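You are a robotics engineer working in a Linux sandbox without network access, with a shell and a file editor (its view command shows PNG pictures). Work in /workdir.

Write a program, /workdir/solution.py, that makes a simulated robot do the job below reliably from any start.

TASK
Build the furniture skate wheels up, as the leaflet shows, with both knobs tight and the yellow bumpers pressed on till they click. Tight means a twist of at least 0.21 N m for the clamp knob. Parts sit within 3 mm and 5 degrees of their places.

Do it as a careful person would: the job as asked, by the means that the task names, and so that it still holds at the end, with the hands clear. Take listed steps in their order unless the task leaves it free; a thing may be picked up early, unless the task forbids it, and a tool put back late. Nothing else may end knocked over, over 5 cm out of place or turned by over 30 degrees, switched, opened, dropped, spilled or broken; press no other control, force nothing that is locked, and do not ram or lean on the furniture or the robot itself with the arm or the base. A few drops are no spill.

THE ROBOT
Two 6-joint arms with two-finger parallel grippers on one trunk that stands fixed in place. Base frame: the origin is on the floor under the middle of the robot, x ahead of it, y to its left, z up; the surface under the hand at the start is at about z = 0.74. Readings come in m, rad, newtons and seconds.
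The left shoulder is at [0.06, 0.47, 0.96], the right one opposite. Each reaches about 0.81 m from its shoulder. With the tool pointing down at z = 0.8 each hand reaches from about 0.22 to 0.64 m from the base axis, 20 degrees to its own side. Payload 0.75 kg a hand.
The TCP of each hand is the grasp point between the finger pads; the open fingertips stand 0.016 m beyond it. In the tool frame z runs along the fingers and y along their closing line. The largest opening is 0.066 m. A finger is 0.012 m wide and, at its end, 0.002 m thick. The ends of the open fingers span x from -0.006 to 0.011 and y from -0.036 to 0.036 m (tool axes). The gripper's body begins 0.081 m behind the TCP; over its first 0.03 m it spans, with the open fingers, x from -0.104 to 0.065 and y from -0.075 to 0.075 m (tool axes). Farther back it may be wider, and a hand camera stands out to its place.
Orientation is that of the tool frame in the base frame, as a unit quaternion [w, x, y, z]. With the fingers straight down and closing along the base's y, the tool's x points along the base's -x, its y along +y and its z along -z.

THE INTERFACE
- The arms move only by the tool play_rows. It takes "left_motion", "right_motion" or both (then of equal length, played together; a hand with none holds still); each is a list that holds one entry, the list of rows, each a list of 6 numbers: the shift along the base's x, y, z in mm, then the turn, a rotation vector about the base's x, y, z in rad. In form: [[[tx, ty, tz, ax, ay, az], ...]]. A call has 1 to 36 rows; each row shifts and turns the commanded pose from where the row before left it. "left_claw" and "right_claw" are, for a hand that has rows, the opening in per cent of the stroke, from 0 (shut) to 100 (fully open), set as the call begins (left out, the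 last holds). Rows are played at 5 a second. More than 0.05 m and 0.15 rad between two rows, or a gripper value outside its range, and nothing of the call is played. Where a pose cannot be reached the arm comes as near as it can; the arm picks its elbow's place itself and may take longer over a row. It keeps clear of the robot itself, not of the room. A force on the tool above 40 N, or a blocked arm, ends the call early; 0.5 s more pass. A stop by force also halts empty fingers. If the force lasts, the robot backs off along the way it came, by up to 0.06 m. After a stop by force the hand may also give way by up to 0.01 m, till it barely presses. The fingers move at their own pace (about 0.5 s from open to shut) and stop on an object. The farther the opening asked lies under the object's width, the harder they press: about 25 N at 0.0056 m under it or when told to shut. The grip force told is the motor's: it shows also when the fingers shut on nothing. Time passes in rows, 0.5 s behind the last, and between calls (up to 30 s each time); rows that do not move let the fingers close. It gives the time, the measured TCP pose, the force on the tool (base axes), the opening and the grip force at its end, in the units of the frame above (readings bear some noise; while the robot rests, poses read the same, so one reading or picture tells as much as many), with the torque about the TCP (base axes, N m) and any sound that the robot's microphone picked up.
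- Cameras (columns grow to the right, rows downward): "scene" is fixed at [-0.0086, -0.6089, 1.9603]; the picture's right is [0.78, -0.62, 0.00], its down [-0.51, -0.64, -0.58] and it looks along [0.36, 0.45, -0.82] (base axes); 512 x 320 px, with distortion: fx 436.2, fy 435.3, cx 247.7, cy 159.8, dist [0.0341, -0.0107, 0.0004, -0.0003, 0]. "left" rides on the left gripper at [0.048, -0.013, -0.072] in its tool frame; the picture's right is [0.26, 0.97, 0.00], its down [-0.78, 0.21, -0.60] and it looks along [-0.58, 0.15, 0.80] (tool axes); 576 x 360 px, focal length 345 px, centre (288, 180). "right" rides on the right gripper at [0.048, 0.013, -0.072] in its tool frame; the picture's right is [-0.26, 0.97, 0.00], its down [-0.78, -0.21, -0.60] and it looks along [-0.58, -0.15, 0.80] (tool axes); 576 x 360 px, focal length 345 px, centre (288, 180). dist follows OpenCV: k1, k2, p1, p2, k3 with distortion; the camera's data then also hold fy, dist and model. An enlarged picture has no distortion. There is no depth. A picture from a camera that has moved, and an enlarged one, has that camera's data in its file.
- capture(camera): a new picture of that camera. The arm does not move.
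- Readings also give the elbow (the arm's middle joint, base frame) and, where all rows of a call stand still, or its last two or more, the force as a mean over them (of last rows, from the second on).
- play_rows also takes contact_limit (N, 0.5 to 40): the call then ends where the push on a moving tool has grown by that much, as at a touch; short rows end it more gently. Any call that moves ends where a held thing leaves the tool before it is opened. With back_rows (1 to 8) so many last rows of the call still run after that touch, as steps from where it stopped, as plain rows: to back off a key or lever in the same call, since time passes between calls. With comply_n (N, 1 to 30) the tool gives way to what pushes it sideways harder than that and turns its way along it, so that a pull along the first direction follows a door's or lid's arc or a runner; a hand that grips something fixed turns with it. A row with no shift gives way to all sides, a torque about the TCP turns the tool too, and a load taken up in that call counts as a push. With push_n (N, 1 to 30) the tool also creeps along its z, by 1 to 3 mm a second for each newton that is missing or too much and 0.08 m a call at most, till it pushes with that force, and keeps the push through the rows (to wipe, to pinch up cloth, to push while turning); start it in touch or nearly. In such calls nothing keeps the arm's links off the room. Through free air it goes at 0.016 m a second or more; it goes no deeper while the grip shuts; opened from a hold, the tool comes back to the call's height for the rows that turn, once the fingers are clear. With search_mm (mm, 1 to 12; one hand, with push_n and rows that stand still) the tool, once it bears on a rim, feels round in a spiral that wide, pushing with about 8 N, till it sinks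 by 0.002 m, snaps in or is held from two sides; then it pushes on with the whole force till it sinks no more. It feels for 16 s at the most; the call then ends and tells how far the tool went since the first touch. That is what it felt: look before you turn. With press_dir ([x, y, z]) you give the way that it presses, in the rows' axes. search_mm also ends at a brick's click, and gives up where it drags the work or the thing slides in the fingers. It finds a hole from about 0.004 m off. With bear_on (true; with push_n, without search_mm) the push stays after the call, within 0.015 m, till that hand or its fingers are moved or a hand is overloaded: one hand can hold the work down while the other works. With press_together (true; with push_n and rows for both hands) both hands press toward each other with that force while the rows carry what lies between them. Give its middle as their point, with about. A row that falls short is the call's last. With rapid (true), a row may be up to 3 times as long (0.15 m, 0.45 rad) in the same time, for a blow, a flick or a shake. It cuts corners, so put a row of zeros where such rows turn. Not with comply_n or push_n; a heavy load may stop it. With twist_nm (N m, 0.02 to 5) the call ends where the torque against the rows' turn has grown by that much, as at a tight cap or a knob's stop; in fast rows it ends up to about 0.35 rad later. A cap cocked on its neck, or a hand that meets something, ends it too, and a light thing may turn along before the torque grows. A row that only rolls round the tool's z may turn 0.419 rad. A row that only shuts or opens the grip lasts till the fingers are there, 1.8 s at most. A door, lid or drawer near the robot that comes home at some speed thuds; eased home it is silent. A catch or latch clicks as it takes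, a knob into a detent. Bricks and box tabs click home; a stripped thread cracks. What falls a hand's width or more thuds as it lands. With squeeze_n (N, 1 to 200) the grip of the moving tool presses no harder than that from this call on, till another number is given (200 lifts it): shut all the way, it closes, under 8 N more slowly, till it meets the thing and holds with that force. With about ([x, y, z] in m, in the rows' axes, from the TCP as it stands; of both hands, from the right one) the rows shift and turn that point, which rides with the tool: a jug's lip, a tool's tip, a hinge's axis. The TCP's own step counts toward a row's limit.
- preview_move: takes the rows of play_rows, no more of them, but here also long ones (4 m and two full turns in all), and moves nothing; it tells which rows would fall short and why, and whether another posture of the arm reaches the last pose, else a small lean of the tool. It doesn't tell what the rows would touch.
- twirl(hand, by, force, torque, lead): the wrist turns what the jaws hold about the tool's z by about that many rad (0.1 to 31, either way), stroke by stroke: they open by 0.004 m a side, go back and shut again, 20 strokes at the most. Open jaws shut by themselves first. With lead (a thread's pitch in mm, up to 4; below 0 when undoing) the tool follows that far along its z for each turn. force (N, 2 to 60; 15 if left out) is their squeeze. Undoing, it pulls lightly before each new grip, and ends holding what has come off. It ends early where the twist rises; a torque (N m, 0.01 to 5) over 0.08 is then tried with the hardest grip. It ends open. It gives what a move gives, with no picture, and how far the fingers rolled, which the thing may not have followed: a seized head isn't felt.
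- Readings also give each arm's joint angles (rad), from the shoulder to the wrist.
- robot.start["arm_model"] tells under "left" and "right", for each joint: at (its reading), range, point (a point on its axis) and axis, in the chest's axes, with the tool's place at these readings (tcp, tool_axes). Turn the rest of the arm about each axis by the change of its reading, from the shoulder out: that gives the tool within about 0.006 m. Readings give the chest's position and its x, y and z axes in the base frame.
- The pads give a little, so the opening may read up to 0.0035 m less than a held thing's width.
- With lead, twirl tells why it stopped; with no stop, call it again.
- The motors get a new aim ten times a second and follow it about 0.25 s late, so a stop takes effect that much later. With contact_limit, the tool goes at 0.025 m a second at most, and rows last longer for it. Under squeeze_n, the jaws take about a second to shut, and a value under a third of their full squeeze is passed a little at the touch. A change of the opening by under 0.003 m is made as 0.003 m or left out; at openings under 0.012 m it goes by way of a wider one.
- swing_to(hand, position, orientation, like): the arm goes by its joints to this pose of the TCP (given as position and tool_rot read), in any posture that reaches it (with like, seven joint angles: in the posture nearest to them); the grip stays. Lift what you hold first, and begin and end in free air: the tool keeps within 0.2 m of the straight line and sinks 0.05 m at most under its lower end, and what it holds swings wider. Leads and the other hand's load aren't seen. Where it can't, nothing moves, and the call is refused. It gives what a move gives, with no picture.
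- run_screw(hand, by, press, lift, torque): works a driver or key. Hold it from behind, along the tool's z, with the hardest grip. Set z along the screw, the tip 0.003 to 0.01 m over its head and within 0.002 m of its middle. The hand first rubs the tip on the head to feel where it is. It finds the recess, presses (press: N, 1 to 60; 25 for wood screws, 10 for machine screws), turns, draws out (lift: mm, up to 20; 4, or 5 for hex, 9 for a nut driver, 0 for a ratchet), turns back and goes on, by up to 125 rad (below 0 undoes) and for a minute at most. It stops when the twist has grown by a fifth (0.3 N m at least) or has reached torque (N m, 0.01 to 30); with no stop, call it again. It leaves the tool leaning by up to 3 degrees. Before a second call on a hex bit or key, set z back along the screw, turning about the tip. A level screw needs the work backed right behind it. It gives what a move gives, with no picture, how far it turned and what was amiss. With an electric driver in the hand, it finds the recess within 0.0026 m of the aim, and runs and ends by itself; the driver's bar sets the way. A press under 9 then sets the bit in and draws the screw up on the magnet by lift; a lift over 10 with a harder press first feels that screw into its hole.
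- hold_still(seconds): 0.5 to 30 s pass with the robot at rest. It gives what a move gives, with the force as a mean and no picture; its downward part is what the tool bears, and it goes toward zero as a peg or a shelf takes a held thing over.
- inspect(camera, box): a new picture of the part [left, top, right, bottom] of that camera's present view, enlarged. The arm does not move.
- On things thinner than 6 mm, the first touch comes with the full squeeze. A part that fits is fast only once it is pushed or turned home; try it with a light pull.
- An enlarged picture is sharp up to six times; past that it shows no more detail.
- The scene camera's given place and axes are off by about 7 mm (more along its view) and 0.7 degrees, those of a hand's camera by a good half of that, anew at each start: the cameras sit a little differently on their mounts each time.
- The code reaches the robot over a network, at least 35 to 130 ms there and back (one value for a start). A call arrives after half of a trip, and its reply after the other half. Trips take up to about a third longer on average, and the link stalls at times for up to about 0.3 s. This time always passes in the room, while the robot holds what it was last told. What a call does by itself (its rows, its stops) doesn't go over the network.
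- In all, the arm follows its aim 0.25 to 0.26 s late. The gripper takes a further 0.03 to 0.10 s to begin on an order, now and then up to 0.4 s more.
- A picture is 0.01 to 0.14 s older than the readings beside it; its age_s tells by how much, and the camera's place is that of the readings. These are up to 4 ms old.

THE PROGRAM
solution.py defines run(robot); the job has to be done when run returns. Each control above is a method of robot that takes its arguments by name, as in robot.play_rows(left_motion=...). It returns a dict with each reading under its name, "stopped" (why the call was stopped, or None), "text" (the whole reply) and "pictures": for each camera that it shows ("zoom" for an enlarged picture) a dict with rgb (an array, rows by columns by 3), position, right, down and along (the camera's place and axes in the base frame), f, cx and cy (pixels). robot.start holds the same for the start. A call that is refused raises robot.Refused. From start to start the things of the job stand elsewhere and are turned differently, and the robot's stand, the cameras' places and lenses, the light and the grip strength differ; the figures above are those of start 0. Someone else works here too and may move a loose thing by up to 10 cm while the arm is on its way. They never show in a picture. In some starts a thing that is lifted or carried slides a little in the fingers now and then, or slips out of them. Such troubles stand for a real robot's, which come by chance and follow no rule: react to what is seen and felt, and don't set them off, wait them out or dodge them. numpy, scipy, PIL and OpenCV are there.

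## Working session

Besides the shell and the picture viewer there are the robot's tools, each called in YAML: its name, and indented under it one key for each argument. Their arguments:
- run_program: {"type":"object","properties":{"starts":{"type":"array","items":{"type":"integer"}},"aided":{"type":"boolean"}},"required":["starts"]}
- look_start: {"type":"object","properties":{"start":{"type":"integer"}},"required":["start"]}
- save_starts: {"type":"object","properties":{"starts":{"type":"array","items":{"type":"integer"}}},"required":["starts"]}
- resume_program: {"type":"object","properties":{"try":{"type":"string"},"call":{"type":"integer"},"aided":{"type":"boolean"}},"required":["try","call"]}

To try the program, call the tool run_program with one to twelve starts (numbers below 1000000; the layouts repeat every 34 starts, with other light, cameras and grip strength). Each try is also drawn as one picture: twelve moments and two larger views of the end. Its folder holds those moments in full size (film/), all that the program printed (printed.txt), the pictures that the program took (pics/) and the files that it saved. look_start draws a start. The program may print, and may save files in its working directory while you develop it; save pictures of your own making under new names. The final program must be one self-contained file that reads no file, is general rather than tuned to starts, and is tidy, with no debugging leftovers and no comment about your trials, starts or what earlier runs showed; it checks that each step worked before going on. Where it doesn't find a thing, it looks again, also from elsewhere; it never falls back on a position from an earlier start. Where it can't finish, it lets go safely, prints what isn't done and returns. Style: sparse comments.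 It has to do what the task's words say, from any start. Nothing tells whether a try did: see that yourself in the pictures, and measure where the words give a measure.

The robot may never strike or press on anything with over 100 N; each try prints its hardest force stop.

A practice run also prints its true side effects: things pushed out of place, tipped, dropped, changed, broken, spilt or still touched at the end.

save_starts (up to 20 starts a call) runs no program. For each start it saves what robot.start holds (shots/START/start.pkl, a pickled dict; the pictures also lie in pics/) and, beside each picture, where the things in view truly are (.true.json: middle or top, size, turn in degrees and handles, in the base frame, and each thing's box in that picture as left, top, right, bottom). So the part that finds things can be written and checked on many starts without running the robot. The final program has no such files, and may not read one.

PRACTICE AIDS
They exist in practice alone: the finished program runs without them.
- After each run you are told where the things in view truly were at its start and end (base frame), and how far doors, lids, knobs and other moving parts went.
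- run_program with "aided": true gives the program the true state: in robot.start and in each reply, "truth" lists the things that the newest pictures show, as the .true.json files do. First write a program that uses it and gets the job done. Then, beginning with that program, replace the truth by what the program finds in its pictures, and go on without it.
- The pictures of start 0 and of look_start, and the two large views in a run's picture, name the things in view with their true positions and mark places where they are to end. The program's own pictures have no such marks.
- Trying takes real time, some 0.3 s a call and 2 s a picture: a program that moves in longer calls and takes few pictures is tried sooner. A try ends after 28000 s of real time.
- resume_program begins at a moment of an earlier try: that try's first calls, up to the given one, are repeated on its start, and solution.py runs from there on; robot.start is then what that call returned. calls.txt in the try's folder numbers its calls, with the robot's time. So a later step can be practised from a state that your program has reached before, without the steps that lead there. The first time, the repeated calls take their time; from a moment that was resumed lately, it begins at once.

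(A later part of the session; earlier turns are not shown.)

```bash
cd /workdir && cat src/a_base.py src/b_models.py
```

```text
"""Builds the furniture skate: castors, keeper bars, clamp knobs, corner bumpers."""
import copy

import cv2
import numpy as np
from scipy import ndimage
from scipy.spatial import ConvexHull
from scipy.spatial.transform import Rotation

MM = 0.001
DEG = np.pi / 180
UP = np.array([0.0, 0.0, 1.0])
HANDS = ("left", "right")


class Setback(Exception):
    """A step did not work; it may be tried again."""


class NoWay(Setback):
    """No grasp serves, as things lie now."""


# ---------------------------------------------------------------- geometry

def norm(v):
    return np.linalg.norm(v, axis=-1)


def unit(v):
    return v / norm(v)[..., None]


def exp(w):
    return Rotation.from_rotvec(w).as_matrix()


def log(R):
    return Rotation.from_matrix(R).as_rotvec()


def flip(R):
    return np.swapaxes(R, -1, -2)


def rot(axis, a):
    i, j = (axis + 1) % 3, (axis + 2) % 3
    R = np.zeros(np.shape(a) + (3, 3))
    R[..., axis, axis] = 1
    R[..., i, i] = R[..., j, j] = np.cos(a)
    R[..., j, i], R[..., i, j] = np.sin(a), -np.sin(a)
    return R


def pose(p=(0, 0, 0), R=np.eye(3)):
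    T = np.zeros(np.broadcast_shapes(np.shape(p)[:-1], np.shape(R)[:-2]) + (4, 4))
    T[..., :3, :3], T[..., :3, 3], T[..., 3, 3] = R, p, 1
    return T


def inv(T):
    return np.linalg.inv(T)


def apply(T, P):
    """Points moved by one pose or by each of a stack of poses."""
    shift = T[..., :3, 3] if np.ndim(P) == 1 else T[..., None, :3, 3]
    return np.asarray(P, float) @ flip(T[..., :3, :3]) + shift


def about(R, centre):
    return pose(centre - R @ centre, R)


def twist(x, centre):
    """The motion that turns by x[3:] about centre and shifts by x[:3]."""
    return pose(x[:3]) @ about(exp(x[3:]), centre)


def gap(A, B):
    """Shift and turn from pose A to pose B."""
    return np.concatenate([B[..., :3, 3] - A[..., :3, 3], log(B[..., :3, :3] @ flip(A[..., :3, :3]))], -1)


def nudged(T, d):
    return pose(T[..., :3, 3] + d[..., :3], exp(d[..., 3:]) @ T[..., :3, :3])


def between(A, B, n):
    return nudged(A, np.outer(np.linspace(0, 1, n + 1), gap(A, B)))


def raised(T, dz):
    return pose(np.multiply.outer(dz, UP)) @ T


def wrap(a, period=2 * np.pi):
    return (a + period / 2) % period - period / 2


def yaw_of(T):
    return np.arctan2(T[1, 0] - T[0, 1], T[0, 0] + T[1, 1])


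def lean_of(T):
    return np.arccos(np.clip(T[2, 2], -1, 1))


def spread(shift, turn, R=np.eye(3)):
    """A pose covariance from standard deviations along the axes R."""
    axes = np.kron(np.eye(2), R)
    return axes @ np.diag(np.r_[np.broadcast_to(shift, 3), np.broadcast_to(turn, 3)] ** 2) @ axes.T


def lever(arm):
    """Carries a shift and turn over to a point that lies arm farther on."""
    L = np.eye(6)
    L[:3, 3:] = np.cross(np.eye(3), arm).T
    return L


def grid(*axes):
    return np.stack(np.meshgrid(*axes, indexing="ij"), -1).reshape(-1, len(axes))


def ramp(x, lo, hi):
    return np.clip((x - lo) / (hi - lo), 0, 1)


# ---------------------------------------------------------------- shapes

class Solid:
    """A convex piece of one material, with sample points along its edges."""

    def __init__(self, points, stuff, step=1.5 * MM, creases=False, traced=True, where=None, warp=None):
        hull = ConvexHull(points)
        _, first, face = np.unique(hull.equations.round(5), axis=0, return_index=True, return_inverse=True)
        self.planes, self.corners = hull.equations[first], hull.points[hull.vertices]
        self.stuff, self.creases, self.traced = stuff, creases, traced
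        self.middle = (self.corners.max(0) + self.corners.min(0)) / 2
        self.radius = np.linalg.norm(self.corners - self.middle, axis=1).max()
        self.bulky = hull.volume > 30 * MM ** 3
        face, samples, faces = face.ravel(), [], []
        for i, (tri, others) in enumerate(zip(hull.simplices, hull.neighbors)):
            for k, j in enumerate(others):
                if face[i] < face[j]:
                    a, b = hull.points[np.delete(tri, k)]
                    ends = np.linspace(a, b, max(1, round(np.linalg.norm(b - a) / step)) + 1)
                    samples.append(np.stack([ends[:-1], ends[1:]], 1))
                    faces += [(face[i], face[j])] * (len(ends) - 1)
        samples, faces = np.vstack(samples), np.array(faces)
        if where:
            keep = where(samples.mean(1))
            samples, faces = samples[keep], faces[keep]
        self.normals = self.planes[faces, :3]
        self.levels = self.planes[faces, 3]
        if warp:
            samples, self.corners = warp(samples), warp(self.corners)
        self.points, self.along = samples.mean(1), samples[:, 1] - samples[:, 0]
        self.outward = unit(self.normals.sum(1))
        self.sharp = (self.normals[:, 0] * self.normals[:, 1]).sum(1) < 0.3

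    def moved(self, T):
        other, R = copy.copy(self), T[:3, :3].T
        other.corners, other.points, other.middle = (apply(T, P) for P in (self.corners, self.points, self.middle))
        other.along, other.outward, other.normals = self.along @ R, self.outward @ R, self.normals @ R
        other.planes, other.levels = self.planes @ inv(T), self.levels - other.normals @ T[:3, 3]
        return other

    def blocks(self, eye, P):
        """Which of the sight lines from eye to the points P pass through this solid."""
        d = P - eye
        rate = d @ self.planes[:, :3].T
        t = -(self.planes[:, :3] @ eye + self.planes[:, 3]) / np.where(rate == 0, 1e-12, rate)
        enter = np.maximum(np.where(rate < 0, t, -np.inf).max(1), 0)
        return enter < np.minimum(np.where(rate >= 0, t, np.inf).min(1), 1)


def box(x, y, z):
    return grid(x, y, z) * MM


def lathe(profile, at=(0, 0), sides=32):
    """Points of an upright body of revolution from (radius, height) pairs in mm."""
    a = np.arange(sides) * 2 * np.pi / sides
    grow = 1 + (np.pi / sides) ** 2 / 3
    return np.vstack([np.c_[at[0] + r * grow * np.cos(a), at[1] + r * grow * np.sin(a), 0 * a + z]
                      for r, z in profile]) * MM


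def rounded(x, y, r, z):
    return np.vstack([lathe([(r, z[0]), (r, z[1])], at, 16) for at in grid((r - x, x - r), (r - y, y - r))])


def disc(at, r, z, stuff="", sides=16):
    return Solid(lathe([(r, z - 0.1), (r, z)], at, sides), stuff)


def post(at, r, neck, tip, top, sides):
    body = lathe([(r, 0), (r, neck), (tip, top - 0.1)], at, sides)
    return [Solid(body, "shade", where=lambda P: P[:, 2] < (top - 0.3) * MM), disc(at, tip, top, "steel", sides)]


def about_axle(profile, sides=40):
    return lathe(profile, sides=sides)[:, ::-1] + (0, 0, AXLE)


def lobed(P, depth=0.1):
    swell = 1 + depth * (1 + np.cos(6 * np.arctan2(P[..., 1:2], P[..., :1])))
    return np.concatenate([P[..., :2] * swell, P[..., 2:]], -1)


def fingers(width):
    """Both fingers in the tool's frame; only their ends are traced."""
    wedge = finger_wedge(16, -60) + (0, width / 2, 0)
    return [Solid(wedge * (1, s, 1), "dark", where=lambda P: P[:, 2] > -22 * MM) for s in (-1, 1)]


# The deck's frame: origin in the middle of its top, x along its short side.
BOARD_Z, TABLE_Z = -21 * MM, -35 * MM
BOARD_HALF = np.array([154.5, 440]) * MM
STUDS = grid([0], (-85, 85))
CASTOR_SEATS = grid((-64, 64), (-85, 85))
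HOLES = grid((-22, 22), (-20, 20))
PINS = (CASTOR_SEATS[:, None] + HOLES).reshape(-1, 2)
PEGS = grid((-87, 87), (-137, 137))
AXLE, CLEAR = 34 * MM, 72 * MM

JIG = [Solid(box((sx * a, sx * 110.85), (sy * b, sy * 160.7), (-21, -10.8)), "wood", 2 * MM,
             where=lambda P: (abs(P[:, :2]) > (0.11, 0.16)).any(1))
       for sx, sy in grid((-1, 1), (-1, 1)) for a, b in ((101, 121.5), (71.7, 151))]
BOARD = [Solid(box((-154.5, 154.5), (-440, 440), (-35, -21.1)), "wood", 50 * MM, traced=False),
         Solid(box((-150.6, 150.6), (-436, 436), (-21.1, -21)), "mat", 3 * MM)]
DECK = ([Solid(rounded(99.75, 149.7, 12, (-17.8, 0)), "wood", 2 * MM,
               where=lambda P: (abs(P[:, :2]) < (0.068, 0.118)).any(1))]
        + sum((post(at, 3, 4.9, 1.5, 8.1, 12) for at in PINS), [])
        + sum((post(at, 4.6, 10.2, 3.1, 12.5, 16) for at in PEGS), [])
        + sum((post(at, 3.85, 25.3, 3, 26.3, 16) for at in STUDS), []))
BENCH = DECK + BOARD + JIG

# A part's frame: origin in the middle of its underside, z up, x along the axle or the bar.
CASTOR = ([Solid(about_axle([(22.4, -8.8), (24.1, -8.1), (24.85, -6.4), (24.85, 6.4), (24.1, 8.1), (22.4, 8.8)]), "red"),
           Solid(box((-30, 30), (-29, 29), (2, 2.1)), "")]
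          + [disc(at, 3.35, 2.15) for at in HOLES]
          + [Solid(np.vstack([box((s * 11, s * 13.5), (-24, 24), [2]), box((s * 11, s * 13.5), (-11, 11), [43])]),
                   "", traced=False) for s in (-1, 1)]
          + [Solid(box((-29, 29), (-28, 28), (0, 1)), "", 50 * MM, traced=False)])
BAR = [Solid(box((-46, 46), (-16, 16), (0.2, 11.8)), "blue", creases=True), disc((0, 0), 4.6, 11.85)]
KNOB = [Solid(lathe([(13.2, 12.5), (13.2, 26)], sides=48), "black", creases=True, warp=lobed),
        Solid(lathe([(10.5, 0), (10.5, 12.5)]), "yellow")]
BUMPER = [Solid(lathe([(15.1, 0), (17.4, 2.3), (17.4, 16.8), (16.4, 19.1), (14.1, 20.1)]), "yellow")]

# What stands round the board: the leaflet, the wall, and odds and ends beyond both ends.
AROUND = [Solid(points, "", 1.0, traced=False) for points in (
    np.vstack([box((165, 300), (-180, 180), [-35]), box((260, 300), (-180, 180), [260])]),
    box((290, 330), (-900, 900), (-35, 500)),
    box((-300, 300), (540, 800), (-35, 20)), box((-300, 300), (-800, -540), (-35, 20)))]


def surface(corners, step):
    """Points all over a box or wedge, given by its corners in the order of box()."""
    c = corners.reshape(2, 2, 2, 3)
    ticks = [np.linspace(0, 1, int(norm(np.diff(c, axis=k)).max() / step) + 2) for k in range(3)]
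    u = grid(*ticks)
    u = u[((u == 0) | (u == 1)).any(1)]
    w = np.stack([1 - u, u], -1)
    return np.einsum("ni,nj,nk,ijkd->nd", w[:, 0], w[:, 1], w[:, 2], c)


def finger_wedge(far, near):
    """The corners of the part of a shut finger between two places along the tool's z."""
    end, root = box((-1.9, 8.1), (0, 1.8), [16]), box((-27.8, 24.2), (7.1, 33.8), [-60])
    return np.stack([end + (root - end) * (16 - z) / 76 for z in (far, near)], 1).reshape(-1, 3)


FINGER = np.vstack([surface(finger_wedge(16, -14), 6 * MM), surface(finger_wedge(-20, -62), 13 * MM)])
PALM = np.vstack([surface(box(*sides), 28 * MM) for sides in (
    ((-22, 22), (-75, 75), (-96, -72)), ((-30, 30), (-35, 35), (-230, -100)),
    ((42, 68), (-28, 28), (-95, -70)), ((-115, -60), (-25, 25), (-140, -100)))])


def gripper(width):
    finger = FINGER + (0, width / 2, 0)
    return np.vstack([finger, finger * (1, -1, 1), PALM])
```

```bash
cd /workdir && cat src/c_vision.py src/d_kin.py
```

```text
# ---------------------------------------------------------------- pictures

class View:
    """A picture, its camera's pose, and the solids known to stand in the way."""

    def __init__(self, shot, T=None, cast=(0, 0)):
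        self.rgb = shot["rgb"].astype(np.float32)
        self.f, self.centre = shot["f"], np.array([shot["cx"], shot["cy"]]) - 0.5
        self.size = np.array(self.rgb.shape[1::-1])
        self.T = pose(shot["position"], np.c_[shot["right"], shot["down"], shot["along"]]) if T is None else T
        self.screens, self.pivot, self.cov = [], self.T[:3, 3], np.zeros((6, 6))
        r, g, b = np.log(cv2.GaussianBlur(self.rgb, (0, 0), 0.8) + 6).transpose(2, 0, 1)
        self.tints = np.dstack([r - g, b - g])
        r, b = r - cast[0], b - cast[1]
        green = cv2.GaussianBlur(g - (r + b) / 2, (0, 0), 1.5)
        yellow = ramp(g - b - 0.8 * (r - g), 0.45, 0.75) * ramp(r - g, -0.1, 0.05)
        red = ramp(r - g, 0.55, 0.85)
        blue = ramp(b - r, 0.25, 0.6)
        wood = ramp(r - b, 0.25, 0.6) * (1 - red) * (1 - yellow)
        plain = (1 - red) * (1 - yellow) * (1 - blue)
        dim = plain * (1 - wood) * ramp(g, 4.9, 4.5)
        self.maps = {"yellow": yellow, "red": red, "blue": blue, "wood": wood, "mat": dim,
                     "black": dim * ramp(green, 0.045, 0.005), "dark": plain * ramp(g, 4.7, 3.6),
                     "steel": plain * ramp(r - b, 0.7, 0.2), "shade": -2.5 * g}

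    def project(self, P):
        C = apply(inv(self.T), P)
        return self.centre + self.f * C[..., :2] / np.maximum(C[..., 2:], 1e-3)

    def holds(self, uv, rim=0):
        return ((uv >= rim) & (uv <= self.size - 1 - rim)).all(-1)

    def rays(self, uv):
        uv = np.asarray(uv, float)
        return np.concatenate([(uv - self.centre) / self.f, np.ones_like(uv[..., :1])], -1) @ self.T[:3, :3].T

    def on_level(self, uv, z):
        d = self.rays(uv)
        return self.T[:3, 3] + d * (z - self.T[2, 3]) / np.minimum(d[..., 2:], -1e-3)

    def hidden(self, P, bodies):
        out = np.zeros(len(P), bool)
        for solids, T in bodies:
            eye, Q = apply(inv(T), self.T[:3, 3]), apply(inv(T), P)
            to = np.array([s.middle for s in solids]) - eye
            near = (to ** 2).sum(1) - (unit(Q - eye) @ to.T) ** 2 < np.array([s.radius for s in solids]) ** 2
            for k in np.flatnonzero(near.any(0)):
                out[near[:, k]] |= solids[k].blocks(eye, Q[near[:, k]])
        return out

    def covered(self, bodies):
        """The pixels that some bodies take up."""
        mask = np.zeros(self.size[::-1], np.uint8)
        for solids, T in bodies:
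            for solid in solids:
                P = apply(T, solid.corners)
                if (apply(inv(self.T), P)[:, 2] > 0).any():
                    cv2.fillConvexPoly(mask, cv2.convexHull(self.project(P).astype(np.int32)), 1)
        return cv2.dilate(mask, np.ones((7, 7), np.uint8)) > 0

    def doubt_at(self, p):
        L = lever(p - self.pivot)
        return L @ self.cov @ L.T

    def outline(self, solids, T):
        """The visible contour samples of a body: points, picture normals, weights, materials."""
        eye, parts = apply(inv(T), self.T[:3, 3]), []
        for s in solids:
            if s.traced:
                front = s.normals @ eye + s.levels > 0
                rim = front[:, 0] != front[:, 1]
                use = rim | (front[:, 0] & s.sharp & s.creases)
                parts.append((s.points[use], s.along[use], s.outward[use], np.where(rim[use], s.stuff, "")))
        Q, along, outward, stuff = (np.concatenate(x) for x in zip(*parts))
        P = apply(T, Q)
        uv = self.project(P)
        tangent = self.project(apply(T, Q + along * 0.1)) - uv
        length = np.linalg.norm(tangent, axis=1) + 1e-9
        normal = tangent[:, ::-1] * (1, -1) / length[:, None]
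        lifted = apply(T, Q + outward * 0.15 * MM)
        normal *= np.where(((self.project(lifted) - uv) * normal).sum(1) < 0, -1, 1)[:, None]
        keep = self.holds(uv, 3) & (apply(inv(self.T), P)[:, 2] > 0.01)
        clear = lifted + unit(self.T[:3, 3] - P) * MM
        keep[keep] = ~self.hidden(clear[keep], [(solids, T)] + self.screens)
        return Q[keep], normal[keep], np.minimum(length[keep] * 10 / 4, 1), stuff[keep]

    def across(self, image, uv, normal, steps):
        side = normal[:, ::-1] * (1, -1)
        at = (uv[:, None] + steps[:, None] * normal[:, None]).astype(np.float32)
        return sum(cv2.remap(image, at + (k * side[:, None]).astype(np.float32), None, cv2.INTER_LINEAR,
                             borderMode=cv2.BORDER_REPLICATE) for k in (-1, 0, 1)) / 3

    def edges(self, uv, normal, stuff, reach):
        """How far out along its normal each sample's edge lies, and how clear that edge is."""
        pad = 6
        steps = np.arange(-2 * reach - pad, 2 * reach + pad + 1) / 2
        colour = self.across(self.rgb, uv, normal, steps)
        slope = ndimage.gaussian_filter1d(colour, 1.6, axis=1, order=1)
        change = np.linalg.norm(slope, axis=2)
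        tint = slope / (ndimage.gaussian_filter1d(colour, 1.6, axis=1) + 20)
        shade = tint.mean(2, keepdims=True)
        score = np.minimum(np.sqrt(shade[..., 0] ** 2 + 6 * ((tint - shade) ** 2).sum(2)) * 16, 1)
        for name in self.maps.keys() & set(stuff):
            use = stuff == name
            inside = self.across(self.maps[name], uv[use], normal[use], steps)
            glossy = 0.6 * score[use] if name == "black" else 0
            score[use] = np.maximum(-ndimage.gaussian_filter1d(inside, 2.6, axis=1, order=1) * 8, glossy)
        score = np.clip(score, 0, 1)[:, pad:-pad]
        best = (score * np.exp(-0.5 * (steps[pad:-pad] / reach) ** 2)).argmax(1)
        row = np.arange(len(uv))[:, None]
        near = best[:, None] + pad + np.arange(-3, 4)
        top = near[row[:, 0], change[row, near].argmax(1)]
        a, b, c = change[row, top[:, None] + (-1, 0, 1)].T
        offset = steps[top] + 0.25 * np.clip((a - c) / np.minimum(a - 2 * b + c, -1e-6), -1, 1)
        return offset, ramp(score[row[:, 0], best], 0.08, 0.4)


class Fit:
    """A body's pose, drawn from a guess onto its contours in one or more views.

    cov is the guess's covariance: shift and turn about centre, in the views' axes."""

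    def __init__(self, views, solids, guess, cov, centre=None, reaches=(14, 9, 5, 3, 2), start=np.zeros(6)):
        centre = guess[:3, 3] if centre is None else centre
        prior, x = inv(cov), start
        self.cov, self.share, self.count = cov, 0.0, 0.0
        for reach in reaches:
            T, found = twist(x, centre) @ guess, []
            for view in views:
                Q, normal, weight, stuff = view.outline(solids, T)
                if len(Q):
                    uv = view.project(apply(T, Q))
                    offset, clear = view.edges(uv, normal, stuff, reach)
                    found.append((view, Q, normal, weight, clear, (uv * normal).sum(1) + offset))
            if not found:
                break
            scale = max(0.7, reach / 3)
            for _ in range(4):
                T, H, g, good = twist(x, centre) @ guess, prior.copy(), -prior @ x, 0.0
                for view, Q, normal, weight, clear, seen in found:
                    P = apply(T, Q)
                    miss = seen - (view.project(P) * normal).sum(1)
                    C = apply(inv(view.T), P)
                    push = np.c_[normal, -(normal * C[:, :2]).sum(1) / C[:, 2]] * view.f / C[:, 2:]
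                    push = push @ view.T[:3, :3].T
                    J = np.c_[push, np.cross(P - centre - x[:3], push)]
                    w = weight * clear / (1 + (miss / (2 * scale)) ** 2) ** 2 / (2 * scale) ** 2
                    H += (J.T * w) @ J
                    g += (J.T * w) @ miss
                    good += (weight * clear)[abs(miss) < 1.3].sum()
                x = x + np.linalg.solve(H, g)
            self.cov, self.count = np.linalg.inv(H), good
            self.share = good / sum(f[3].sum() for f in found)
        self.x, self.T = x, twist(x, centre) @ guess


# ---------------------------------------------------------------- arm

STIFFNESS = np.array([43, 265, 227, 10.4, 37, 10.4])
PLAY = np.array([2, 15, 9, 4, 4.5, 4]) / 1000
NIMBLE = np.array([1, 0, 0, 0.4, 1, 0])
DOWNWARD = np.r_[-UP, 0, 0, 0]


class Chain:
    """The kinematics of one arm. With all joints at zero it points straight up."""

    def __init__(self, model, chest):
        real = [i for i, axis in enumerate(model["axis"]) if norm(np.array(axis)) > 0.5]
        T, points, signs = np.eye(4), [], []
        for i, k in zip(real, (2, 1, 1, 2, 1, 2)):
            point, axis = np.array(model["point"][i]), np.array(model["axis"][i])
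            points.append(apply(T, point))
            signs.append(np.sign((T[:3, :3] @ axis)[k]))
            T = T @ about(exp(-model["at"][i] * unit(axis)), point)
        self.shoulder = points[1] + np.round(chest, 3)
        upper = (points[2] - points[1]) * (1, 0, 1)
        self.upper, self.kink = norm(upper), np.arctan2(upper[0], upper[2])
        self.fore = points[4][2] - points[2][2]
        self.hand = apply(T, model["tcp"])[2] - points[4][2]
        self.limits = np.sort(np.array(model["range"])[real] * np.array(signs)[:, None], axis=1)

    def frames(self, q):
        """The tool's pose, and a point on and the direction of each joint's axis."""
        a, b, c, d, e, f = np.moveaxis(q, -1, 0)
        R1 = rot(2, a)
        R3 = R1 @ rot(1, b + c)
        R5 = R3 @ rot(2, d) @ rot(1, e)
        elbow = self.shoulder + (R1 @ rot(1, b + self.kink))[..., 2] * self.upper
        wrist = elbow + R3[..., 2] * self.fore
        points = [self.shoulder, self.shoulder, elbow, wrist, wrist, wrist]
        axes = [UP, R1[..., 1], R1[..., 1], R3[..., 2], R5[..., 1], R5[..., 2]]
        return pose(wrist + R5[..., 2] * self.hand, R5 @ rot(2, f)), points, axes

    def tool(self, q):
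        return self.frames(q)[0]

    def wrist_ahead(self, q):
        reach = self.upper * np.sin(q[..., 1] + self.kink) + self.fore * np.sin(q[..., 1] + q[..., 2])
        return self.shoulder[0] + reach * np.cos(q[..., 0])

    def jacobian(self, q):
        T, points, axes = self.frames(q)
        return np.c_[np.cross(axes, T[:3, 3] - np.array(points)), axes].T

    def joints(self, T, least_bend=0.22):
        """The joint angles for a tool pose; beyond its reach the arm is stretched toward it."""
        w = T[..., :3, 3] - T[..., :3, 2] * self.hand - self.shoulder
        cosine = (norm(w) ** 2 - self.upper ** 2 - self.fore ** 2) / (2 * self.upper * self.fore)
        bend = np.arccos(np.clip(cosine, -1, np.cos(least_bend)))
        waist = np.arctan2(w[..., 1], w[..., 0])
        slope = (np.arctan2(norm(w[..., :2]), w[..., 2])
                 - np.arctan2(self.fore * np.sin(bend), self.upper + self.fore * np.cos(bend)))
        M = flip(rot(2, waist) @ rot(1, slope + bend)) @ T[..., :3, :3]
        return np.stack([waist, slope - self.kink, bend + self.kink, np.arctan2(M[..., 1, 2], M[..., 0, 2]),
                         np.arccos(np.clip(M[..., 2, 2], -1, 1)), np.arctan2(M[..., 2, 1], -M[..., 2, 0])], -1)


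def aim(p, heading, tilt):
    """A tool pose that leans by tilt toward heading, with the camera on its upper side."""
    return pose(p, rot(2, heading) @ rot(1, np.pi - tilt) @ rot(2, np.pi))


class Arm:
    """One arm with its hand and camera. Poses are true ones, in the deck's frame.

    The joints lag behind their aim by their friction, so the aim is led ahead by as much.
    The readings' errors are learnt from where the bench shows in the pictures."""

    def __init__(self, robot, side):
        self.robot, self.side, self.sign = robot, side, 1 if side == "left" else -1
        self.chain = Chain(robot.start["arm_model"][side], robot.start["chest position"])
        self.bounds = self.chain.limits + (0.04, -0.04)
        self.bounds[2:5, 0] = -np.inf, -2.0, 0.2
        self.bounds[3, 1] = 2.0
        self.clicks, self.tried = [], []
        self.take(robot.start)
        plumb = pose(self.read[:3, 3], rot(1, np.pi))
        self.command = plumb if norm(gap(self.read, plumb)) < 4 * DEG else self.read
        self.offset, self.lead = np.zeros(6), np.zeros(6)
        self.base, self.zero, self.tip = np.eye(4), np.zeros(6), np.eye(4)
        self.cov = np.diag(np.r_[0.01, 0.015, 0.02, 0.04, 0.04, 0.05, [2 * MM] * 3, [0.01] * 3,
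                                 0.02, 0.02, 0.006, 0.003, 0.003, 0.04] ** 2)
        self.mount = inv(self.read) @ View(robot.start["pictures"][side]).T
        self.cast, self.slip, self.held = np.zeros(2), np.eye(4), None

    # ---- where it is

    def take(self, reply):
        w, x, y, z = reply[self.side + "_tool_rot"]
        self.read = pose(reply[self.side + "_position"], Rotation.from_quat([x, y, z, w]).as_matrix())
        self.q = self.chain.joints(self.read, 0)
        self.width, self.bearing = reply[self.side + "_gripper_width"], reply[self.side + "_force"][2] > 18
        self.torque = (UP - self.read[:3, 2]) @ reply[self.side + "_wrist_torque"] / 2
        if any(sound in str(reply.get("heard")) for sound in ("snap", "click")):
            self.clicks.append(self.tool()[:2, 3])
        return reply

    def tool(self, q=None):
        return self.slip @ self.base @ self.chain.tool((self.q if q is None else q) + self.zero) @ self.tip

    def joints(self, T):
        return self.chain.joints(inv(self.slip @ self.base) @ T @ inv(self.tip)) - self.zero

    def bend(self, q):
        return q[..., 2] + self.zero[2] - self.chain.kink

    def spare(self, q):
        """How far the joints are from the bounds that they are kept within, and the wrist from the trunk."""
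        inside = np.minimum(q - self.bounds[:, 0], self.bounds[:, 1] - q).min(-1)
        return np.min([inside, self.bend(q) - 0.3, 5 * (self.chain.wrist_ahead(q) - 0.24)], 0)

    def retried(self, poses):
        """A cost for poses that are like those tried before."""
        return sum(0.7 * ramp(norm(norm((poses - T) * (1, 1, 1, 10))), 0.7, 0) for T in self.tried)

    def sensitivity(self):
        T, turn = self.tool(), np.kron(np.eye(2), self.base[:3, :3])
        return np.c_[turn @ self.chain.jacobian(self.q + self.zero), np.kron(np.eye(2), T[:3, :3]), lever(T[:3, 3])]

    def doubt(self):
        B = self.sensitivity()
        return B @ self.cov @ B.T + spread(1.3 * MM, 0.009)

    def learn(self, T, cov):
        """Takes in the tool's pose as seen; what the model can't explain is kept as slip."""
        self.slip = np.eye(4)
        B, S = self.sensitivity(), self.doubt()
        gain = self.cov @ B.T @ inv(S)
        x = gain @ gap(self.tool(), T)
        self.cov = self.cov - gain @ (S - cov) @ gain.T
        self.zero, self.tip = self.zero + x[:6], self.tip @ twist(x[6:12], np.zeros(3))
        self.base = twist(x[12:], np.zeros(3)) @ self.base
        self.slip = T @ inv(self.tool())

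    # ---- moving

    def send(self, goals, may_stop=False, **options):
        """Plays commanded poses as rows; tells whether they were stopped."""
        rows, last = [], self.command
        for goal in goals:
            row, last = gap(last, goal), goal
            n = int(max(norm(row[:3]) / 0.049, norm(row[3:]) / 0.148)) + 1
            rows += [row * (1000, 1000, 1000, 1, 1, 1) / n] * n
        for batch in np.array_split(np.array(rows), (len(rows) + 35) // 36):
            reply = self.take(self.robot.play_rows(**{self.side + "_motion": [batch.tolist()]}, **options))
            if reply["stopped"]:
                self.lead, self.command = np.zeros(6), self.read
                if may_stop:
                    return True
                raise Setback(reply["stopped"])
        self.command = last
        return False

    def claw(self, width):
        return {self.side + "_claw": float(np.clip(width / 0.066 * 100, 0, 100))}

    def grip(self, width, squeeze=200):
        self.send([self.command], True, squeeze_n=squeeze, **self.claw(width))
        return self.width

    def push(self, force):
        return self.send([self.command] * 6, True, push_n=force, press_dir=[0, 0, -1])

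    def rest(self, seconds):
        self.take(self.robot.hold_still(seconds=seconds))

    def note_lag(self):
        due = self.chain.tool(self.q + self.lead * PLAY)
        self.offset = gap(due, self.command)
        if norm(self.offset[:3]) > 45 * MM or norm(self.offset[3:]) > 12 * DEG:
            self.command, self.offset = due, np.zeros(6)
            raise Setback("the %s arm did not get where it was sent" % self.side)

    def follow(self, path, touching=False, push=0, **options):
        """Plays joint positions, bent by as much as the joints give when they push down with a force.

        In free air, what is left of the lag is learnt."""
        goals = []
        for before, q, force in zip(np.vstack([self.q, path]), path, np.broadcast_to(push, len(path))):
            self.lead = np.clip(self.lead + (q - before) / 0.002, -1, 1)
            give = force * DOWNWARD @ self.chain.jacobian(q) / STIFFNESS
            goals.append(nudged(self.chain.tool(q + self.lead * PLAY + give), self.offset))
        stopped = self.send(goals, **options)
        if not (stopped or touching):
            self.note_lag()
        return stopped

    def trace(self, path, speed, **options):
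        """Follows a dense joint path, eased at both ends; speed is in m per row."""
        tools = self.chain.tool(path)
        d = gap(tools[:-1], tools[1:])
        effort = np.max([norm(d[:, :3]) / speed, norm(d[:, 3:]) / 0.135, abs(np.diff(path, axis=0)).max(1) / 0.25], 0)
        s = np.r_[0, np.cumsum(effort + 1e-9)]
        for n in range(1, 400):
            pace = np.minimum(np.minimum((np.arange(n) + 1) / 1.7, (n - np.arange(n)) / 2.8), 1)
            if pace.sum() >= s[-1]:
                break
        at = np.cumsum(pace) / pace.sum() * s[-1]
        return self.follow(np.stack([np.interp(at, s, q) for q in path.T], 1), **options)

    def bounded(self, path):
        return np.clip(path, *(self.bounds + (-0.03, 0.03)).T)

    def posture(self, poses):
        """The joint path through poses, from the present joint angles on."""
        return np.vstack([self.q, self.bounded(np.unwrap(np.vstack([self.q, self.joints(poses)]), axis=0)[1:])])

    def line(self, T, speed=20 * MM, **options):
        return self.trace(self.posture(between(self.tool(), T, 12)[1:]), speed, **options)

    def descend(self, T):
        """Comes down to T from a fixed height, so that the joints lag alike each time."""
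        heights = np.array([40, 40, 31, 21, 13, 6, 2, 0]) * MM
        if self.tool()[2, 3] < T[2, 3] + 25 * MM:
            self.line(raised(self.tool(), T[2, 3] + 25 * MM - self.tool()[2, 3]), 12 * MM, touching=True)
        self.follow(self.posture(raised(T, heights))[1:])

    def steer(self, point, shift, touching=False):
        """Shifts a point of the hand a little; sideways this takes the waist and wrist alone, which lag least."""
        J, turn = self.chain.jacobian(self.q), self.base[:3, :3].T
        moves = (lever(turn @ (point - self.tool()[:3, 3])) @ J)[:3]
        side, shift = moves[:2] * NIMBLE, turn @ shift
        dq = NIMBLE * (side.T @ np.linalg.solve(side @ side.T + 3e-4 * np.eye(2), shift[:2]))
        if abs(dq[0]) > 0.0005:
            dq[0], self.lead[0] = dq[0] + (np.sign(dq[0]) - self.lead[0]) * PLAY[0], np.sign(dq[0])
        goal = nudged(raised(self.command, shift[2] - moves[2] @ dq), J @ dq)
        self.send(between(self.command, goal, 2)[1:])
        if not touching:
            self.note_lag()

    def ease(self, T, within=1.3 * MM):
        """Steers down to T from just above it, or until the hand bears on something."""
        for _ in range(4):
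            miss = gap(self.tool(), T)[:3]
            if self.bearing or norm(miss[:2]) < within and miss[2] > -within:
                break
            self.steer(self.tool()[:3, 3], np.r_[0.8 * miss[:2], np.clip(miss[2], -6 * MM, 0)], True)
        note("eased", self, T)

    def travel(self, T, **options):
        """Goes up, over everything on the bench, and down to T."""
        cloud = gripper(self.width)
        if self.held:
            cloud = np.vstack([cloud, apply(self.held.grip, self.held.kind.corners)])

        def lifted(poses):
            return raised(poses, np.maximum(CLEAR - apply(poses, cloud)[..., 2].min(-1), 0))

        self.slip = np.eye(4)
        up = self.posture(between(self.tool(), lifted(self.tool()), 6))
        down = np.unwrap(self.bounded(self.joints(between(T, lifted(T), 6))), axis=0)[::-1]
        across = np.linspace(up[-1], down[0], 40)
        across = across + wrap(self.joints(lifted(self.tool(across))) - across)
        self.trace(np.vstack([up, self.bounded(across), down]), 38 * MM, **options)

    # ---- its camera

    def overview(self, p, height):
        """A pose from which the camera looks down on p."""
        to = p[:2] - apply(self.base, self.chain.shoulder)[:2]
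        poses = aim(np.r_[p[:2], height - 0.085], np.arctan2(to[1], to[0]) + self.sign * 0.4, 35 * DEG)
        poses = pose(np.outer(np.arange(30) * -0.01, np.r_[unit(to), 0])) @ poses
        return poses[np.argmax(self.spare(self.joints(poses)) > 0.02)]

    def viewpoints(self, p):
        """Poses within reach from which the camera looks at p, and the directions it looks from."""
        slant, bearing, roll = grid((10, 25, 40, 50), np.arange(0, 360, 30), np.arange(0, 360, 30)).T * DEG
        cameras = pose(p, rot(2, bearing) @ rot(1, np.pi - slant) @ rot(2, roll)) @ pose(UP * -0.21)
        poses = cameras @ inv(self.mount)
        q, lowest = self.joints(poses), apply(poses, gripper(0.066))[..., 2].min(1)
        fine = (self.spare(q) > 0.05) & (self.bend(q) > 0.65) & (lowest > CLEAR - 5 * MM)
        return poses[fine], -cameras[fine, :3, 2]

    def shoot(self):
        return self.robot.capture(camera=self.side)["pictures"][self.side]

    def view(self, shot):
        self.slip = np.eye(4)
        view = View(shot, self.tool() @ self.mount, self.cast)
        view.screens = [(fingers(self.width + 0.5 * MM), self.tool())]
        return view

    def calibrate(self, shots):
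        """Finds the camera's true place on the hand from the fingers in some pictures."""
        views, pair = [View(shot, self.mount) for shot in shots], fingers(self.width)
        starts = grid((-4, 0, 4), (-4, 0, 4), np.arange(-15, 16, 5)) * MM @ self.mount[:3, :3].T
        fit = max((Fit(views, pair, np.eye(4), spread(5 * MM, 0.004), self.mount[:3, 3], (14, 8, 5, 3), np.r_[d, 0, 0, 0])
                   for d in starts), key=lambda f: f.count)
        if fit.share > 0.4:
            self.mount = inv(fit.T) @ self.mount
        note("mount", self.side, fit.share, fit.x * 1000)
```

```bash
cd /workdir && cat src/e_find.py
```

```text
# ---------------------------------------------------------------- parts

PAD = np.array([2.5, 0, 10]) * MM


class Kind:
    """A sort of part: its shape, how it can lie, how it can be held, and where it goes.

    grasps[hold, way] is the tool's pose in the part's frame. The ways of one hold
    differ only by a turn that the part's symmetry or its axle allows.
    The part meets its pins at guide over its seat and sinks by itself to within rest of it."""

    def __init__(self, name, solids, period, area, falls, width, grasps, places, level, guide, rest):
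        self.name, self.solids, self.period, self.area = name, solids, period, area
        self.body, self.middle = [s for s in solids if s.stuff], solids[0].middle
        self.corners = np.vstack([s.corners for s in solids])
        self.skin = np.vstack([self.corners[::2]] + [s.points[::4] for s in solids if s.bulky])
        self.radius = norm(self.corners[:, :2]).max()
        self.falls = [exp(np.array(w) * DEG) for w in falls]
        self.width, self.grasps = width * MM, grasps
        self.seats = [pose(np.r_[at, level] * MM) for at in places]
        self.guide, self.rest = guide * MM, rest * MM

    def resting(self, R, at):
        """Its pose when it is turned by R and let down with its coloured middle over a point, and the level it meets."""
        T = pose((at - R @ self.middle) * (1, 1, 0), R)
        P = apply(T, self.skin)
        level = ground(P)
        depth = level - P[..., 2]
        return raised(T, depth.max(-1)), np.take_along_axis(level, depth.argmax(-1)[..., None], -1)[..., 0]

    def afloat(self, T):
        """How high its lowest point is over the deck, the board or the table."""
        P = apply(T, self.skin)
        return (P[..., 2] - ground(P)).min(-1)

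    def level(self, T):
        """The orientation nearest to T's in which it can lie on level ground."""
        up = min([np.eye(3)] + self.falls, key=lambda R: abs(R[2, 2] - T[2, 2]))[2]
        return Rotation.align_vectors([UP], [T[:3, :3] @ up])[0].as_matrix() @ T[:3, :3]

    def stances(self, R, at):
        """The poses in which it may lie over a point, level or propped on a step, and the doubt about their tilt."""
        T, level = self.resting(R, at)
        yield T, 1.5 * DEG
        for out in np.array([(1, 0, 0), (-1, 0, 0), (0, 1, 0), (0, -1, 0)]):
            if ground(at + out * 8 * MM) < level <= ground(at - out * self.radius):
                poses, levels = self.resting(exp(np.outer(np.arange(3, 52, 3) * DEG, np.cross(UP, out))) @ R, at)
                if (levels < level).any():
                    yield poses[np.argmax(levels < level)], 4 * DEG

    def crowds(self, T, seat):
        """Whether a part at T is in the way of one that is to go onto a seat."""
        return (abs(apply(inv(seat) @ T, self.skin)[:, :2]) < self.corners[:, :2].max(0) + MM).all(1).any()

    def askew(self, grasp):
        """By how much a grasp of a long part is turned off square; the part yields as the fingers shut."""
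        return wrap(np.arctan2(-grasp[..., 0, 1], grasp[..., 1, 1]), np.pi) * (self.solids is BAR)

    def span(self, grasp):
        if self.solids is CASTOR:
            return np.where(abs(grasp[..., 0, 1]) > 0.95, 31 * MM, self.width)
        return np.where(abs(grasp[..., 2, 1]) > 0.95, self.corners[:, 2].max(), self.width)

    def opening(self, grasp, placing=False):
        return np.minimum(self.span(grasp) + (10 if placing else 18) * MM + 0.03 * abs(self.askew(grasp)), 66 * MM)

    def like(self, T, other):
        """The same pose of the part, turned by its symmetry to be nearest to another."""
        yaw = yaw_of(inv(T) @ other)
        return T @ pose(R=rot(2, yaw - wrap(yaw, np.pi) if self.period == np.pi else yaw))

    def miss(self, T, goal):
        return gap(self.like(T, goal), goal)


def ground(P):
    x, y = abs(P[..., 0]), abs(P[..., 1])
    return np.where((x < 0.1) & (y < 0.15), 0, np.where((x < BOARD_HALF[0]) & (y < BOARD_HALF[1]), BOARD_Z, TABLE_Z))


def grasps(height, depth, tilts, yaws, swings=(0,), skews=(0,), shifts=(0,), rolls=(0,)):
    """Tool poses that bring the pads, depth behind the fingertips, to both sides of a point."""
    t, x, r = grid(tilts, shifts, rolls).T[..., None]
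    a, s, k = grid(yaws, swings, skews).T * DEG
    way = pose(UP * height * MM, rot(0, s) @ rot(2, a)) @ pose(x[..., None] * (MM, 0, 0), rot(2, k))
    return way @ aim(np.zeros(3), 0, t * DEG) @ pose(R=rot(2, r * DEG)) @ pose((-PAD[0], 0, (depth - 16) * MM))


def round_grasps(height, depth, half):
    """Holds across a round part, and the two by its end faces."""
    yaws = np.arange(0, 360, 15)
    return np.vstack([grasps(height, depth, np.arange(-180, 180, 5), yaws), grasps(half, 6, [90], yaws, rolls=(90, -90))])


TILTS = np.arange(-65, 66, 5)
CASTORS = Kind("castor", CASTOR, np.pi, (300, 2600), [(0, 111, 0), (97, 0, 0)], 50,
               np.vstack([grasps(34, 10, TILTS, (0, 180), np.arange(-60, 61, 20)), grasps(32, 8, TILTS, (90, 270), [0] * 7)]),
               CASTOR_SEATS, 0, 8, 0)
BARS = Kind("keeper bar", BAR, np.pi, (900, 4500), [], 32,
            grasps(8, 4, TILTS, (0, 180), skews=(0, -20, 20, -35, 35), shifts=(-32, 0, 32)), STUDS, 3, 23.5, 0)
KNOBS = Kind("clamp knob", KNOB, np.pi / 3, (250, 1500), [(0, 92, 0), (0, 180, 0)], 31,
             round_grasps(20, 6, 13), STUDS, 15, 11.5, 7)
BUMPERS = Kind("bumper", BUMPER, 0, (450, 1700), [(0, 90, 0)], 35, round_grasps(11, 5.5, 10), PEGS, 0, 12.5, 3)
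KINDS = (CASTORS, BARS, KNOBS, BUMPERS)


class Part:
    """A part's pose, its seat once it is fitted, and its pose in the hand while it is held."""

    def __init__(self, kind, T, rank=0.0):
        self.kind, self.T, self.seat, self.grip, self.origin = kind, T, None, None, None
        self.rank, self.moves, self.setbacks = rank, 0, 0
        self.checked, self.tight = False, False

    @property
    def middle(self):
        return apply(self.T, self.kind.middle)

    @property
    def burden(self):
        """What it adds to a plan's cost; a part that strays on the deck is best taken first."""
        return self.setbacks - 3 * (ground(self.middle) == 0)

    def sits(self, seat):
        """Whether it is on the pins of a seat; a round part may still have to be screwed or pressed down."""
        miss = self.kind.miss(self.T, seat)
        aside, above, askew = (6 * MM, 10 * MM, 20 * DEG) if self.kind.rest else (2.5 * MM, 2.3 * MM, 4 * DEG)
        return norm(miss[:2]) < aside and -miss[2] < above and norm(miss[3:]) < askew


def hanging(T):
    """A castor's pose once it has swung level about its axle."""
    return T @ about(rot(0, np.arctan2(-T[2, 1], T[2, 2])), UP * AXLE)


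# ---------------------------------------------------------------- finding things

def reaches(view, p, doubt):
    """Search widths in pixels for a thing whose place is known within doubt."""
    first = np.clip(doubt * view.f / norm(p - view.T[:3, 3]), 4, 30)
    return np.geomspace(first, 2, int(np.log(first / 2) / 0.55) + 2).round().astype(int)


def hull(uv):
    """The convex outline of picture points, and its middle."""
    outline = cv2.convexHull(np.asarray(uv, np.float32))
    m = cv2.moments(outline)
    return outline, np.array([m["m10"], m["m01"]]) / max(m["m00"], 1e-6)


def blobs(view, mask, height, areas):
    """The outlines and places of a mask's patches of some size."""
    mask = cv2.morphologyEx(np.uint8(mask), cv2.MORPH_OPEN, np.ones((5, 5), np.uint8))
    for contour in cv2.findContours(mask, cv2.RETR_EXTERNAL, cv2.CHAIN_APPROX_SIMPLE)[0]:
        outline, uv = hull(contour)
        p = view.on_level(uv, ground(view.on_level(uv, height)) + height)
        area = cv2.contourArea(outline) * ((p - view.T[:3, 3]) @ view.T[:3, 2] / view.f) ** 2 / norm(view.rays(uv))
        if areas[0] < area / MM ** 2 < areas[1] and -0.4 < p[0] < 0.25 and abs(p[1]) < 0.62:
            yield outline, p


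def patches(view, kind, known):
    """The outlines and places of what may be parts of a kind, other than the known ones."""
    free = ~view.covered(view.screens[:1] + [(kind.body, p.T) for p in known])
    mask = np.uint8(view.maps[kind.body[0].stuff] > 0.5)
    if kind is KNOBS:
        dark = np.argwhere((view.maps["dark"] > 0.25) & free)[:, ::-1]
        for hub, p in blobs(view, (view.maps["yellow"] > 0.5) & free, kind.middle[2], (120, 650)):
            head = dark[norm(dark - hull(hub)[1]) < 18 * MM * view.f / norm(p - view.T[:3, 3])]
            if len(head) > cv2.contourArea(hub) / 5:
                cv2.fillConvexPoly(mask, np.int32(hull(np.vstack([hub[:, 0], head]))[0]), 1)
    return blobs(view, mask & free, kind.middle[2], kind.area)


def overlap(shape, outline):
    shared = cv2.intersectConvexConvex(shape, outline)[0]
    return shared / (cv2.contourArea(shape) + cv2.contourArea(outline) - shared)


def silhouette(view, kind, T):
    return hull(view.project(apply(T, np.vstack([s.corners for s in kind.body]))))


def lying_guesses(view, kind, outline, p):
    """Poses in which a part may lie there: how well each covers the patch, and the doubt about its tilt."""
    turns = [(rot(2, a), 0) for a in np.arange(0, kind.period or 0.1, 15 * DEG)]
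    turns += [(rot(2, a) @ R, 2 * DEG) for R in kind.falls for a in np.arange(18) * 20 * DEG]
    target = hull(outline)[1]

    def recentred(T):
        middle = apply(T, kind.middle)
        shape, uv = silhouette(view, kind, T)
        return shape + np.float32(target - uv), view.on_level(view.project(middle) + target - uv, middle[2])

    for R, rarity in turns:
        for T, doubt in kind.stances(R, recentred(kind.resting(R, p)[0])[1]):
            shape, middle = recentred(T)
            yield overlap(shape, outline), pose(middle - apply(T, kind.middle)) @ T, doubt + rarity


def fit_part(view, kind, guess, cov, doubt, shape=np.eye(4)):
    """Fits a part; shown is how much of it is in sight, score how much of that matches."""
    centre = apply(guess, kind.middle)
    fit = Fit([view], [s.moved(shape) for s in kind.solids], guess, cov, centre, reaches(view, centre, doubt))
    P = apply(fit.T, kind.solids[0].points[::3])
    fit.shown = np.mean(view.holds(view.project(P)) & ~view.hidden(P, view.screens[:1]))
    fit.score = fit.share if fit.count > 8 else 0.0
    return fit


def best_fit(view, kind, guesses, shift):
    """The best fit from a list of poses with the doubt about their tilt; the doubtful ones count less."""
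    fits = []
    for T, doubt in guesses:
        cov = spread((shift, shift, doubt / 35), (doubt, doubt, 40 * shift)) + view.doubt_at(apply(T, kind.middle))
        fit = fit_part(view, kind, T, cov, max(shift, 6 * MM))
        fit.rank = fit.score - doubt / 2
        fits.append(fit)
        if fit.rank > 0.94:
            break
    return max(fits, key=lambda f: f.rank)


def find(view, kind, outline, p):
    """The best fit of a loose part to a patch."""
    guesses = [g[1:] for g in sorted(lying_guesses(view, kind, outline, p), key=lambda g: g[2] / 2 - g[0])[:8]]
    fit = best_fit(view, kind, guesses, 8 * MM)
    if fit.score < 0.75 and norm(p[:2] / (0.125, 0.175)) < 1.4:
        propped = best_fit(view, kind, [(raised(T, 5 * MM), 14 * DEG) for T, _ in guesses[:4]], 8 * MM)
        fit = max(fit, propped, key=lambda f: f.rank)
    return fit


def refind(view, kind, T):
    """The best fit of a part that was seen at T before."""
    guesses = [(T, 2 * DEG)] + list(kind.stances(kind.level(T), apply(T, kind.middle))) + [(T, 8 * DEG)]
    return best_fit(view, kind, guesses, 4 * MM)


def crossing(sightings, near):
    """The point that the sight lines through the middles of some patches pass closest."""
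    A, b = 1e-3 * np.eye(3), 1e-3 * near
    for view, outline in sightings:
        d = unit(view.rays(hull(outline)[1]))
        across = np.eye(3) - np.outer(d, d)
        A, b = A + across, b + across @ view.T[:3, 3]
    return np.linalg.solve(A, b)


def find_anyhow(sightings, kind, middle):
    """The best fit of a part to its patches in several views, whichever way it is turned."""
    views, turn = [view for view, _ in sightings], np.arange(0, 360, 15)
    angles = grid(turn[:12], turn[:12] - 90, turn if kind is CASTORS else turn[:12] - 90)
    a, b, c = (angles if kind.period == np.pi else grid(turn, turn[:13], [0])).T * DEG
    R = rot(2, a) @ rot(1, b) @ rot(0, c)
    guesses = pose(middle - R @ kind.middle, R)
    guesses = guesses[kind.afloat(guesses) > -8 * MM]
    cover = [sum(overlap(silhouette(view, kind, T)[0], outline) for view, outline in sightings) for T in guesses]
    fits, tried = [], []
    for T in guesses[np.argsort(np.negative(cover) + 2 * kind.afloat(guesses))]:
        if all(norm(kind.miss(T, other)[3:]) > 10 * DEG for other in tried):
            tried.append(T)
            fit = Fit(views, kind.solids, T, spread(5 * MM, 12 * DEG), middle, (10, 6, 4, 3, 2))
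            afloat = kind.afloat(fit.T)
            fit.rank = fit.share * (fit.count > 20) - 0.3 * ramp(afloat, -2 * MM, -8 * MM) - 0.05 * ramp(afloat, 2 * MM, 30 * MM)
            fits.append(fit)
            if len(fits) == 30:
                break
    return max(fits, key=lambda f: f.rank, default=None)


def hollow_face(view, T):
    """Which end of a bumper is turned to the camera (1 top, -1 underside, 0 neither), and whether it shows a hole."""
    facing = unit(view.T[:3, 3] - apply(T, BUMPERS.middle)) @ T[:3, 2]
    P = apply(T, lathe([(r, 20 * (facing > 0)) for r in (1, 2.5, 10, 12)], sides=12))
    uv = view.project(P)
    if abs(facing) < 0.45 or not view.holds(uv).all() or view.hidden(P[:24], view.screens).any():
        return 0, False
    u, v = uv.round().astype(int).T
    light = view.rgb[v, u, :2].sum(1)
    note("face", facing, np.median(light[:24]) / np.median(light[24:]))
    return int(np.sign(facing)), np.median(light[:24]) < 0.8 * np.median(light[24:])


def find_deck(view):
    """The deck's rough pose in the view's frame: wood with the dark mat all round it."""
    step, top = 4 * MM, 0.775
    xs, ys = np.arange(0.15, 1.0, step), np.arange(-0.6, 0.6, step)
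    uv = view.project(grid(xs, ys, [top])).reshape(len(xs), len(ys), 2).astype(np.float32)
    free = ~view.covered(view.screens[:1])
    wood, mat = (cv2.remap(view.maps[name] * free, uv, None, cv2.INTER_LINEAR) for name in ("wood", "mat"))
    best = (-np.inf, None)
    for yaw in np.arange(-20, 21, 4) * DEG:
        x, y, _ = abs(grid(np.arange(-45, 46), np.arange(-60, 61), [0]) * step @ rot(2, yaw)).T.reshape(3, 91, 121)
        inside = (x < 0.1) & (y < 0.15)
        pattern = np.float32(inside) - (~inside & (x < 0.145) & (y < 0.21))
        _, score, _, (j, i) = cv2.minMaxLoc(cv2.filter2D(wood - mat, -1, pattern, borderType=cv2.BORDER_CONSTANT))
        best = max(best, (score, pose((xs[i], ys[j], top), rot(2, yaw))), key=lambda b: b[0])
    return best[1]


# ---------------------------------------------------------------- choosing grasps

BACK_OFF = pose(np.array([15, 0, -55]) * MM)


def room(poses, cloud, bodies):
    """For each tool pose, the least free space between the gripper and the things about it."""
    P = apply(poses, cloud)
    margin = np.broadcast_to(2 * MM + 0.05 * norm(cloud * (1, 0, 1) - UP * 16 * MM), P.shape[:2])
    free = P[..., 2] - ground(P) - margin + 2.2 * MM
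    lo, hi = P.min((0, 1)) - 0.03, P.max((0, 1)) + 0.03
    for solids, T in bodies:
        for s in solids:
            middle = apply(T, s.middle)
            if s.bulky and (middle + s.radius > lo).all() and (middle - s.radius < hi).all():
                near = ((P - middle) ** 2).sum(-1) < (s.radius + 0.02) ** 2
                distance = (apply(inv(T), P[near]) @ s.planes[:, :3].T + s.planes[:, 3]).max(1)
                free[near] = np.minimum(free[near], distance - margin[near])
    return free.min(1)


class Options:
    """What each grasp of a part at T costs an arm. Free space is checked only as it matters."""

    def __init__(self, arm, kind, T, bodies, placing=False, guide=0.0):
        askew = abs(kind.askew(kind.grasps))
        self.kind, self.poses, self.bodies = kind, T @ kind.grasps, bodies
        self.own = [(kind.solids, T)]
        self.widths = kind.opening(kind.grasps, placing)
        self.q = arm.joints(self.poses)
        stages = (self.poses, self.poses @ BACK_OFF, raised(self.poses, guide + 0.015))
        spare = np.min([arm.spare(arm.joints(P)) for P in stages], 0)
        up = self.poses[..., 2, :3]
        sight, slant, lean = np.arccos(np.clip([-up @ arm.mount[:3, 2], up[..., 1], -up[..., 2]], -1, 1)) / DEG
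        cost = (ramp(spare, 0.15, 0) ** 2 + (sight / 70) ** 2 + ((slant - 90) / 35) ** 2 + (lean / 60) ** 2 + 4 * askew
                + (1.2 if guide else 0.5) * ramp(arm.bend(self.q), 1.0, 0.3) ** 2 + (guide > 0) * 2.5 * ramp(sight, 30, 60))
        aside = norm(apply(kind.grasps, PAD)[..., :2]) > 0.01
        cost += 0.5 * aside + 1.0 * (kind.span(kind.grasps) < kind.width) + arm.retried(self.poses)
        self.open = (spare > 0) & (lean < 67) & ~(placing & (askew > 0.1)) & ~((guide > 0) & aside)
        self.cost = np.where(self.open, cost, np.inf)

    def check(self, rank):
        chosen = self.open & (rank <= np.sort(np.where(self.open, rank, np.inf), None)[30]) & np.isfinite(rank)
        if chosen.any():
            cloud, bodies = np.array([gripper(w) for w in self.widths[chosen]]), self.bodies + self.own
            free = np.minimum(*(room(self.poses[chosen] @ T, cloud, bodies) for T in (np.eye(4), BACK_OFF)))
            self.cost[chosen] += np.where(free > -1.5 * MM, ramp(free, 2 * MM, 0) / 2 + 3 * ramp(free, 0, -1.5 * MM), np.inf)
            self.open &= ~chosen

    def least(self):
        while self.open.flat[self.cost.argmin()]:
            self.check(self.cost)
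        return self.cost.min()

    def pair(self, puts):
        """The cheapest hold that serves both to pick here and to put there: its cost and the two grasps."""
        roll = abs(self.q[:, :, None, 5] - puts.q[:, None, :, 5])
        extra = 0.15 * roll + (self.kind is CASTORS) * 2 * ramp(roll, 2.2, 3)
        while True:
            cost = self.cost[:, :, None] + puts.cost[:, None] + extra
            hold, i, j = np.unravel_index(cost.argmin(), cost.shape)
            if np.isinf(cost.min()) or not (self.open[hold, i] or puts.open[hold, j]):
                return cost.min(), self.kind.grasps[hold, i], self.kind.grasps[hold, j]
            self.check(cost.min(2))
            puts.check(cost.min(1))
```

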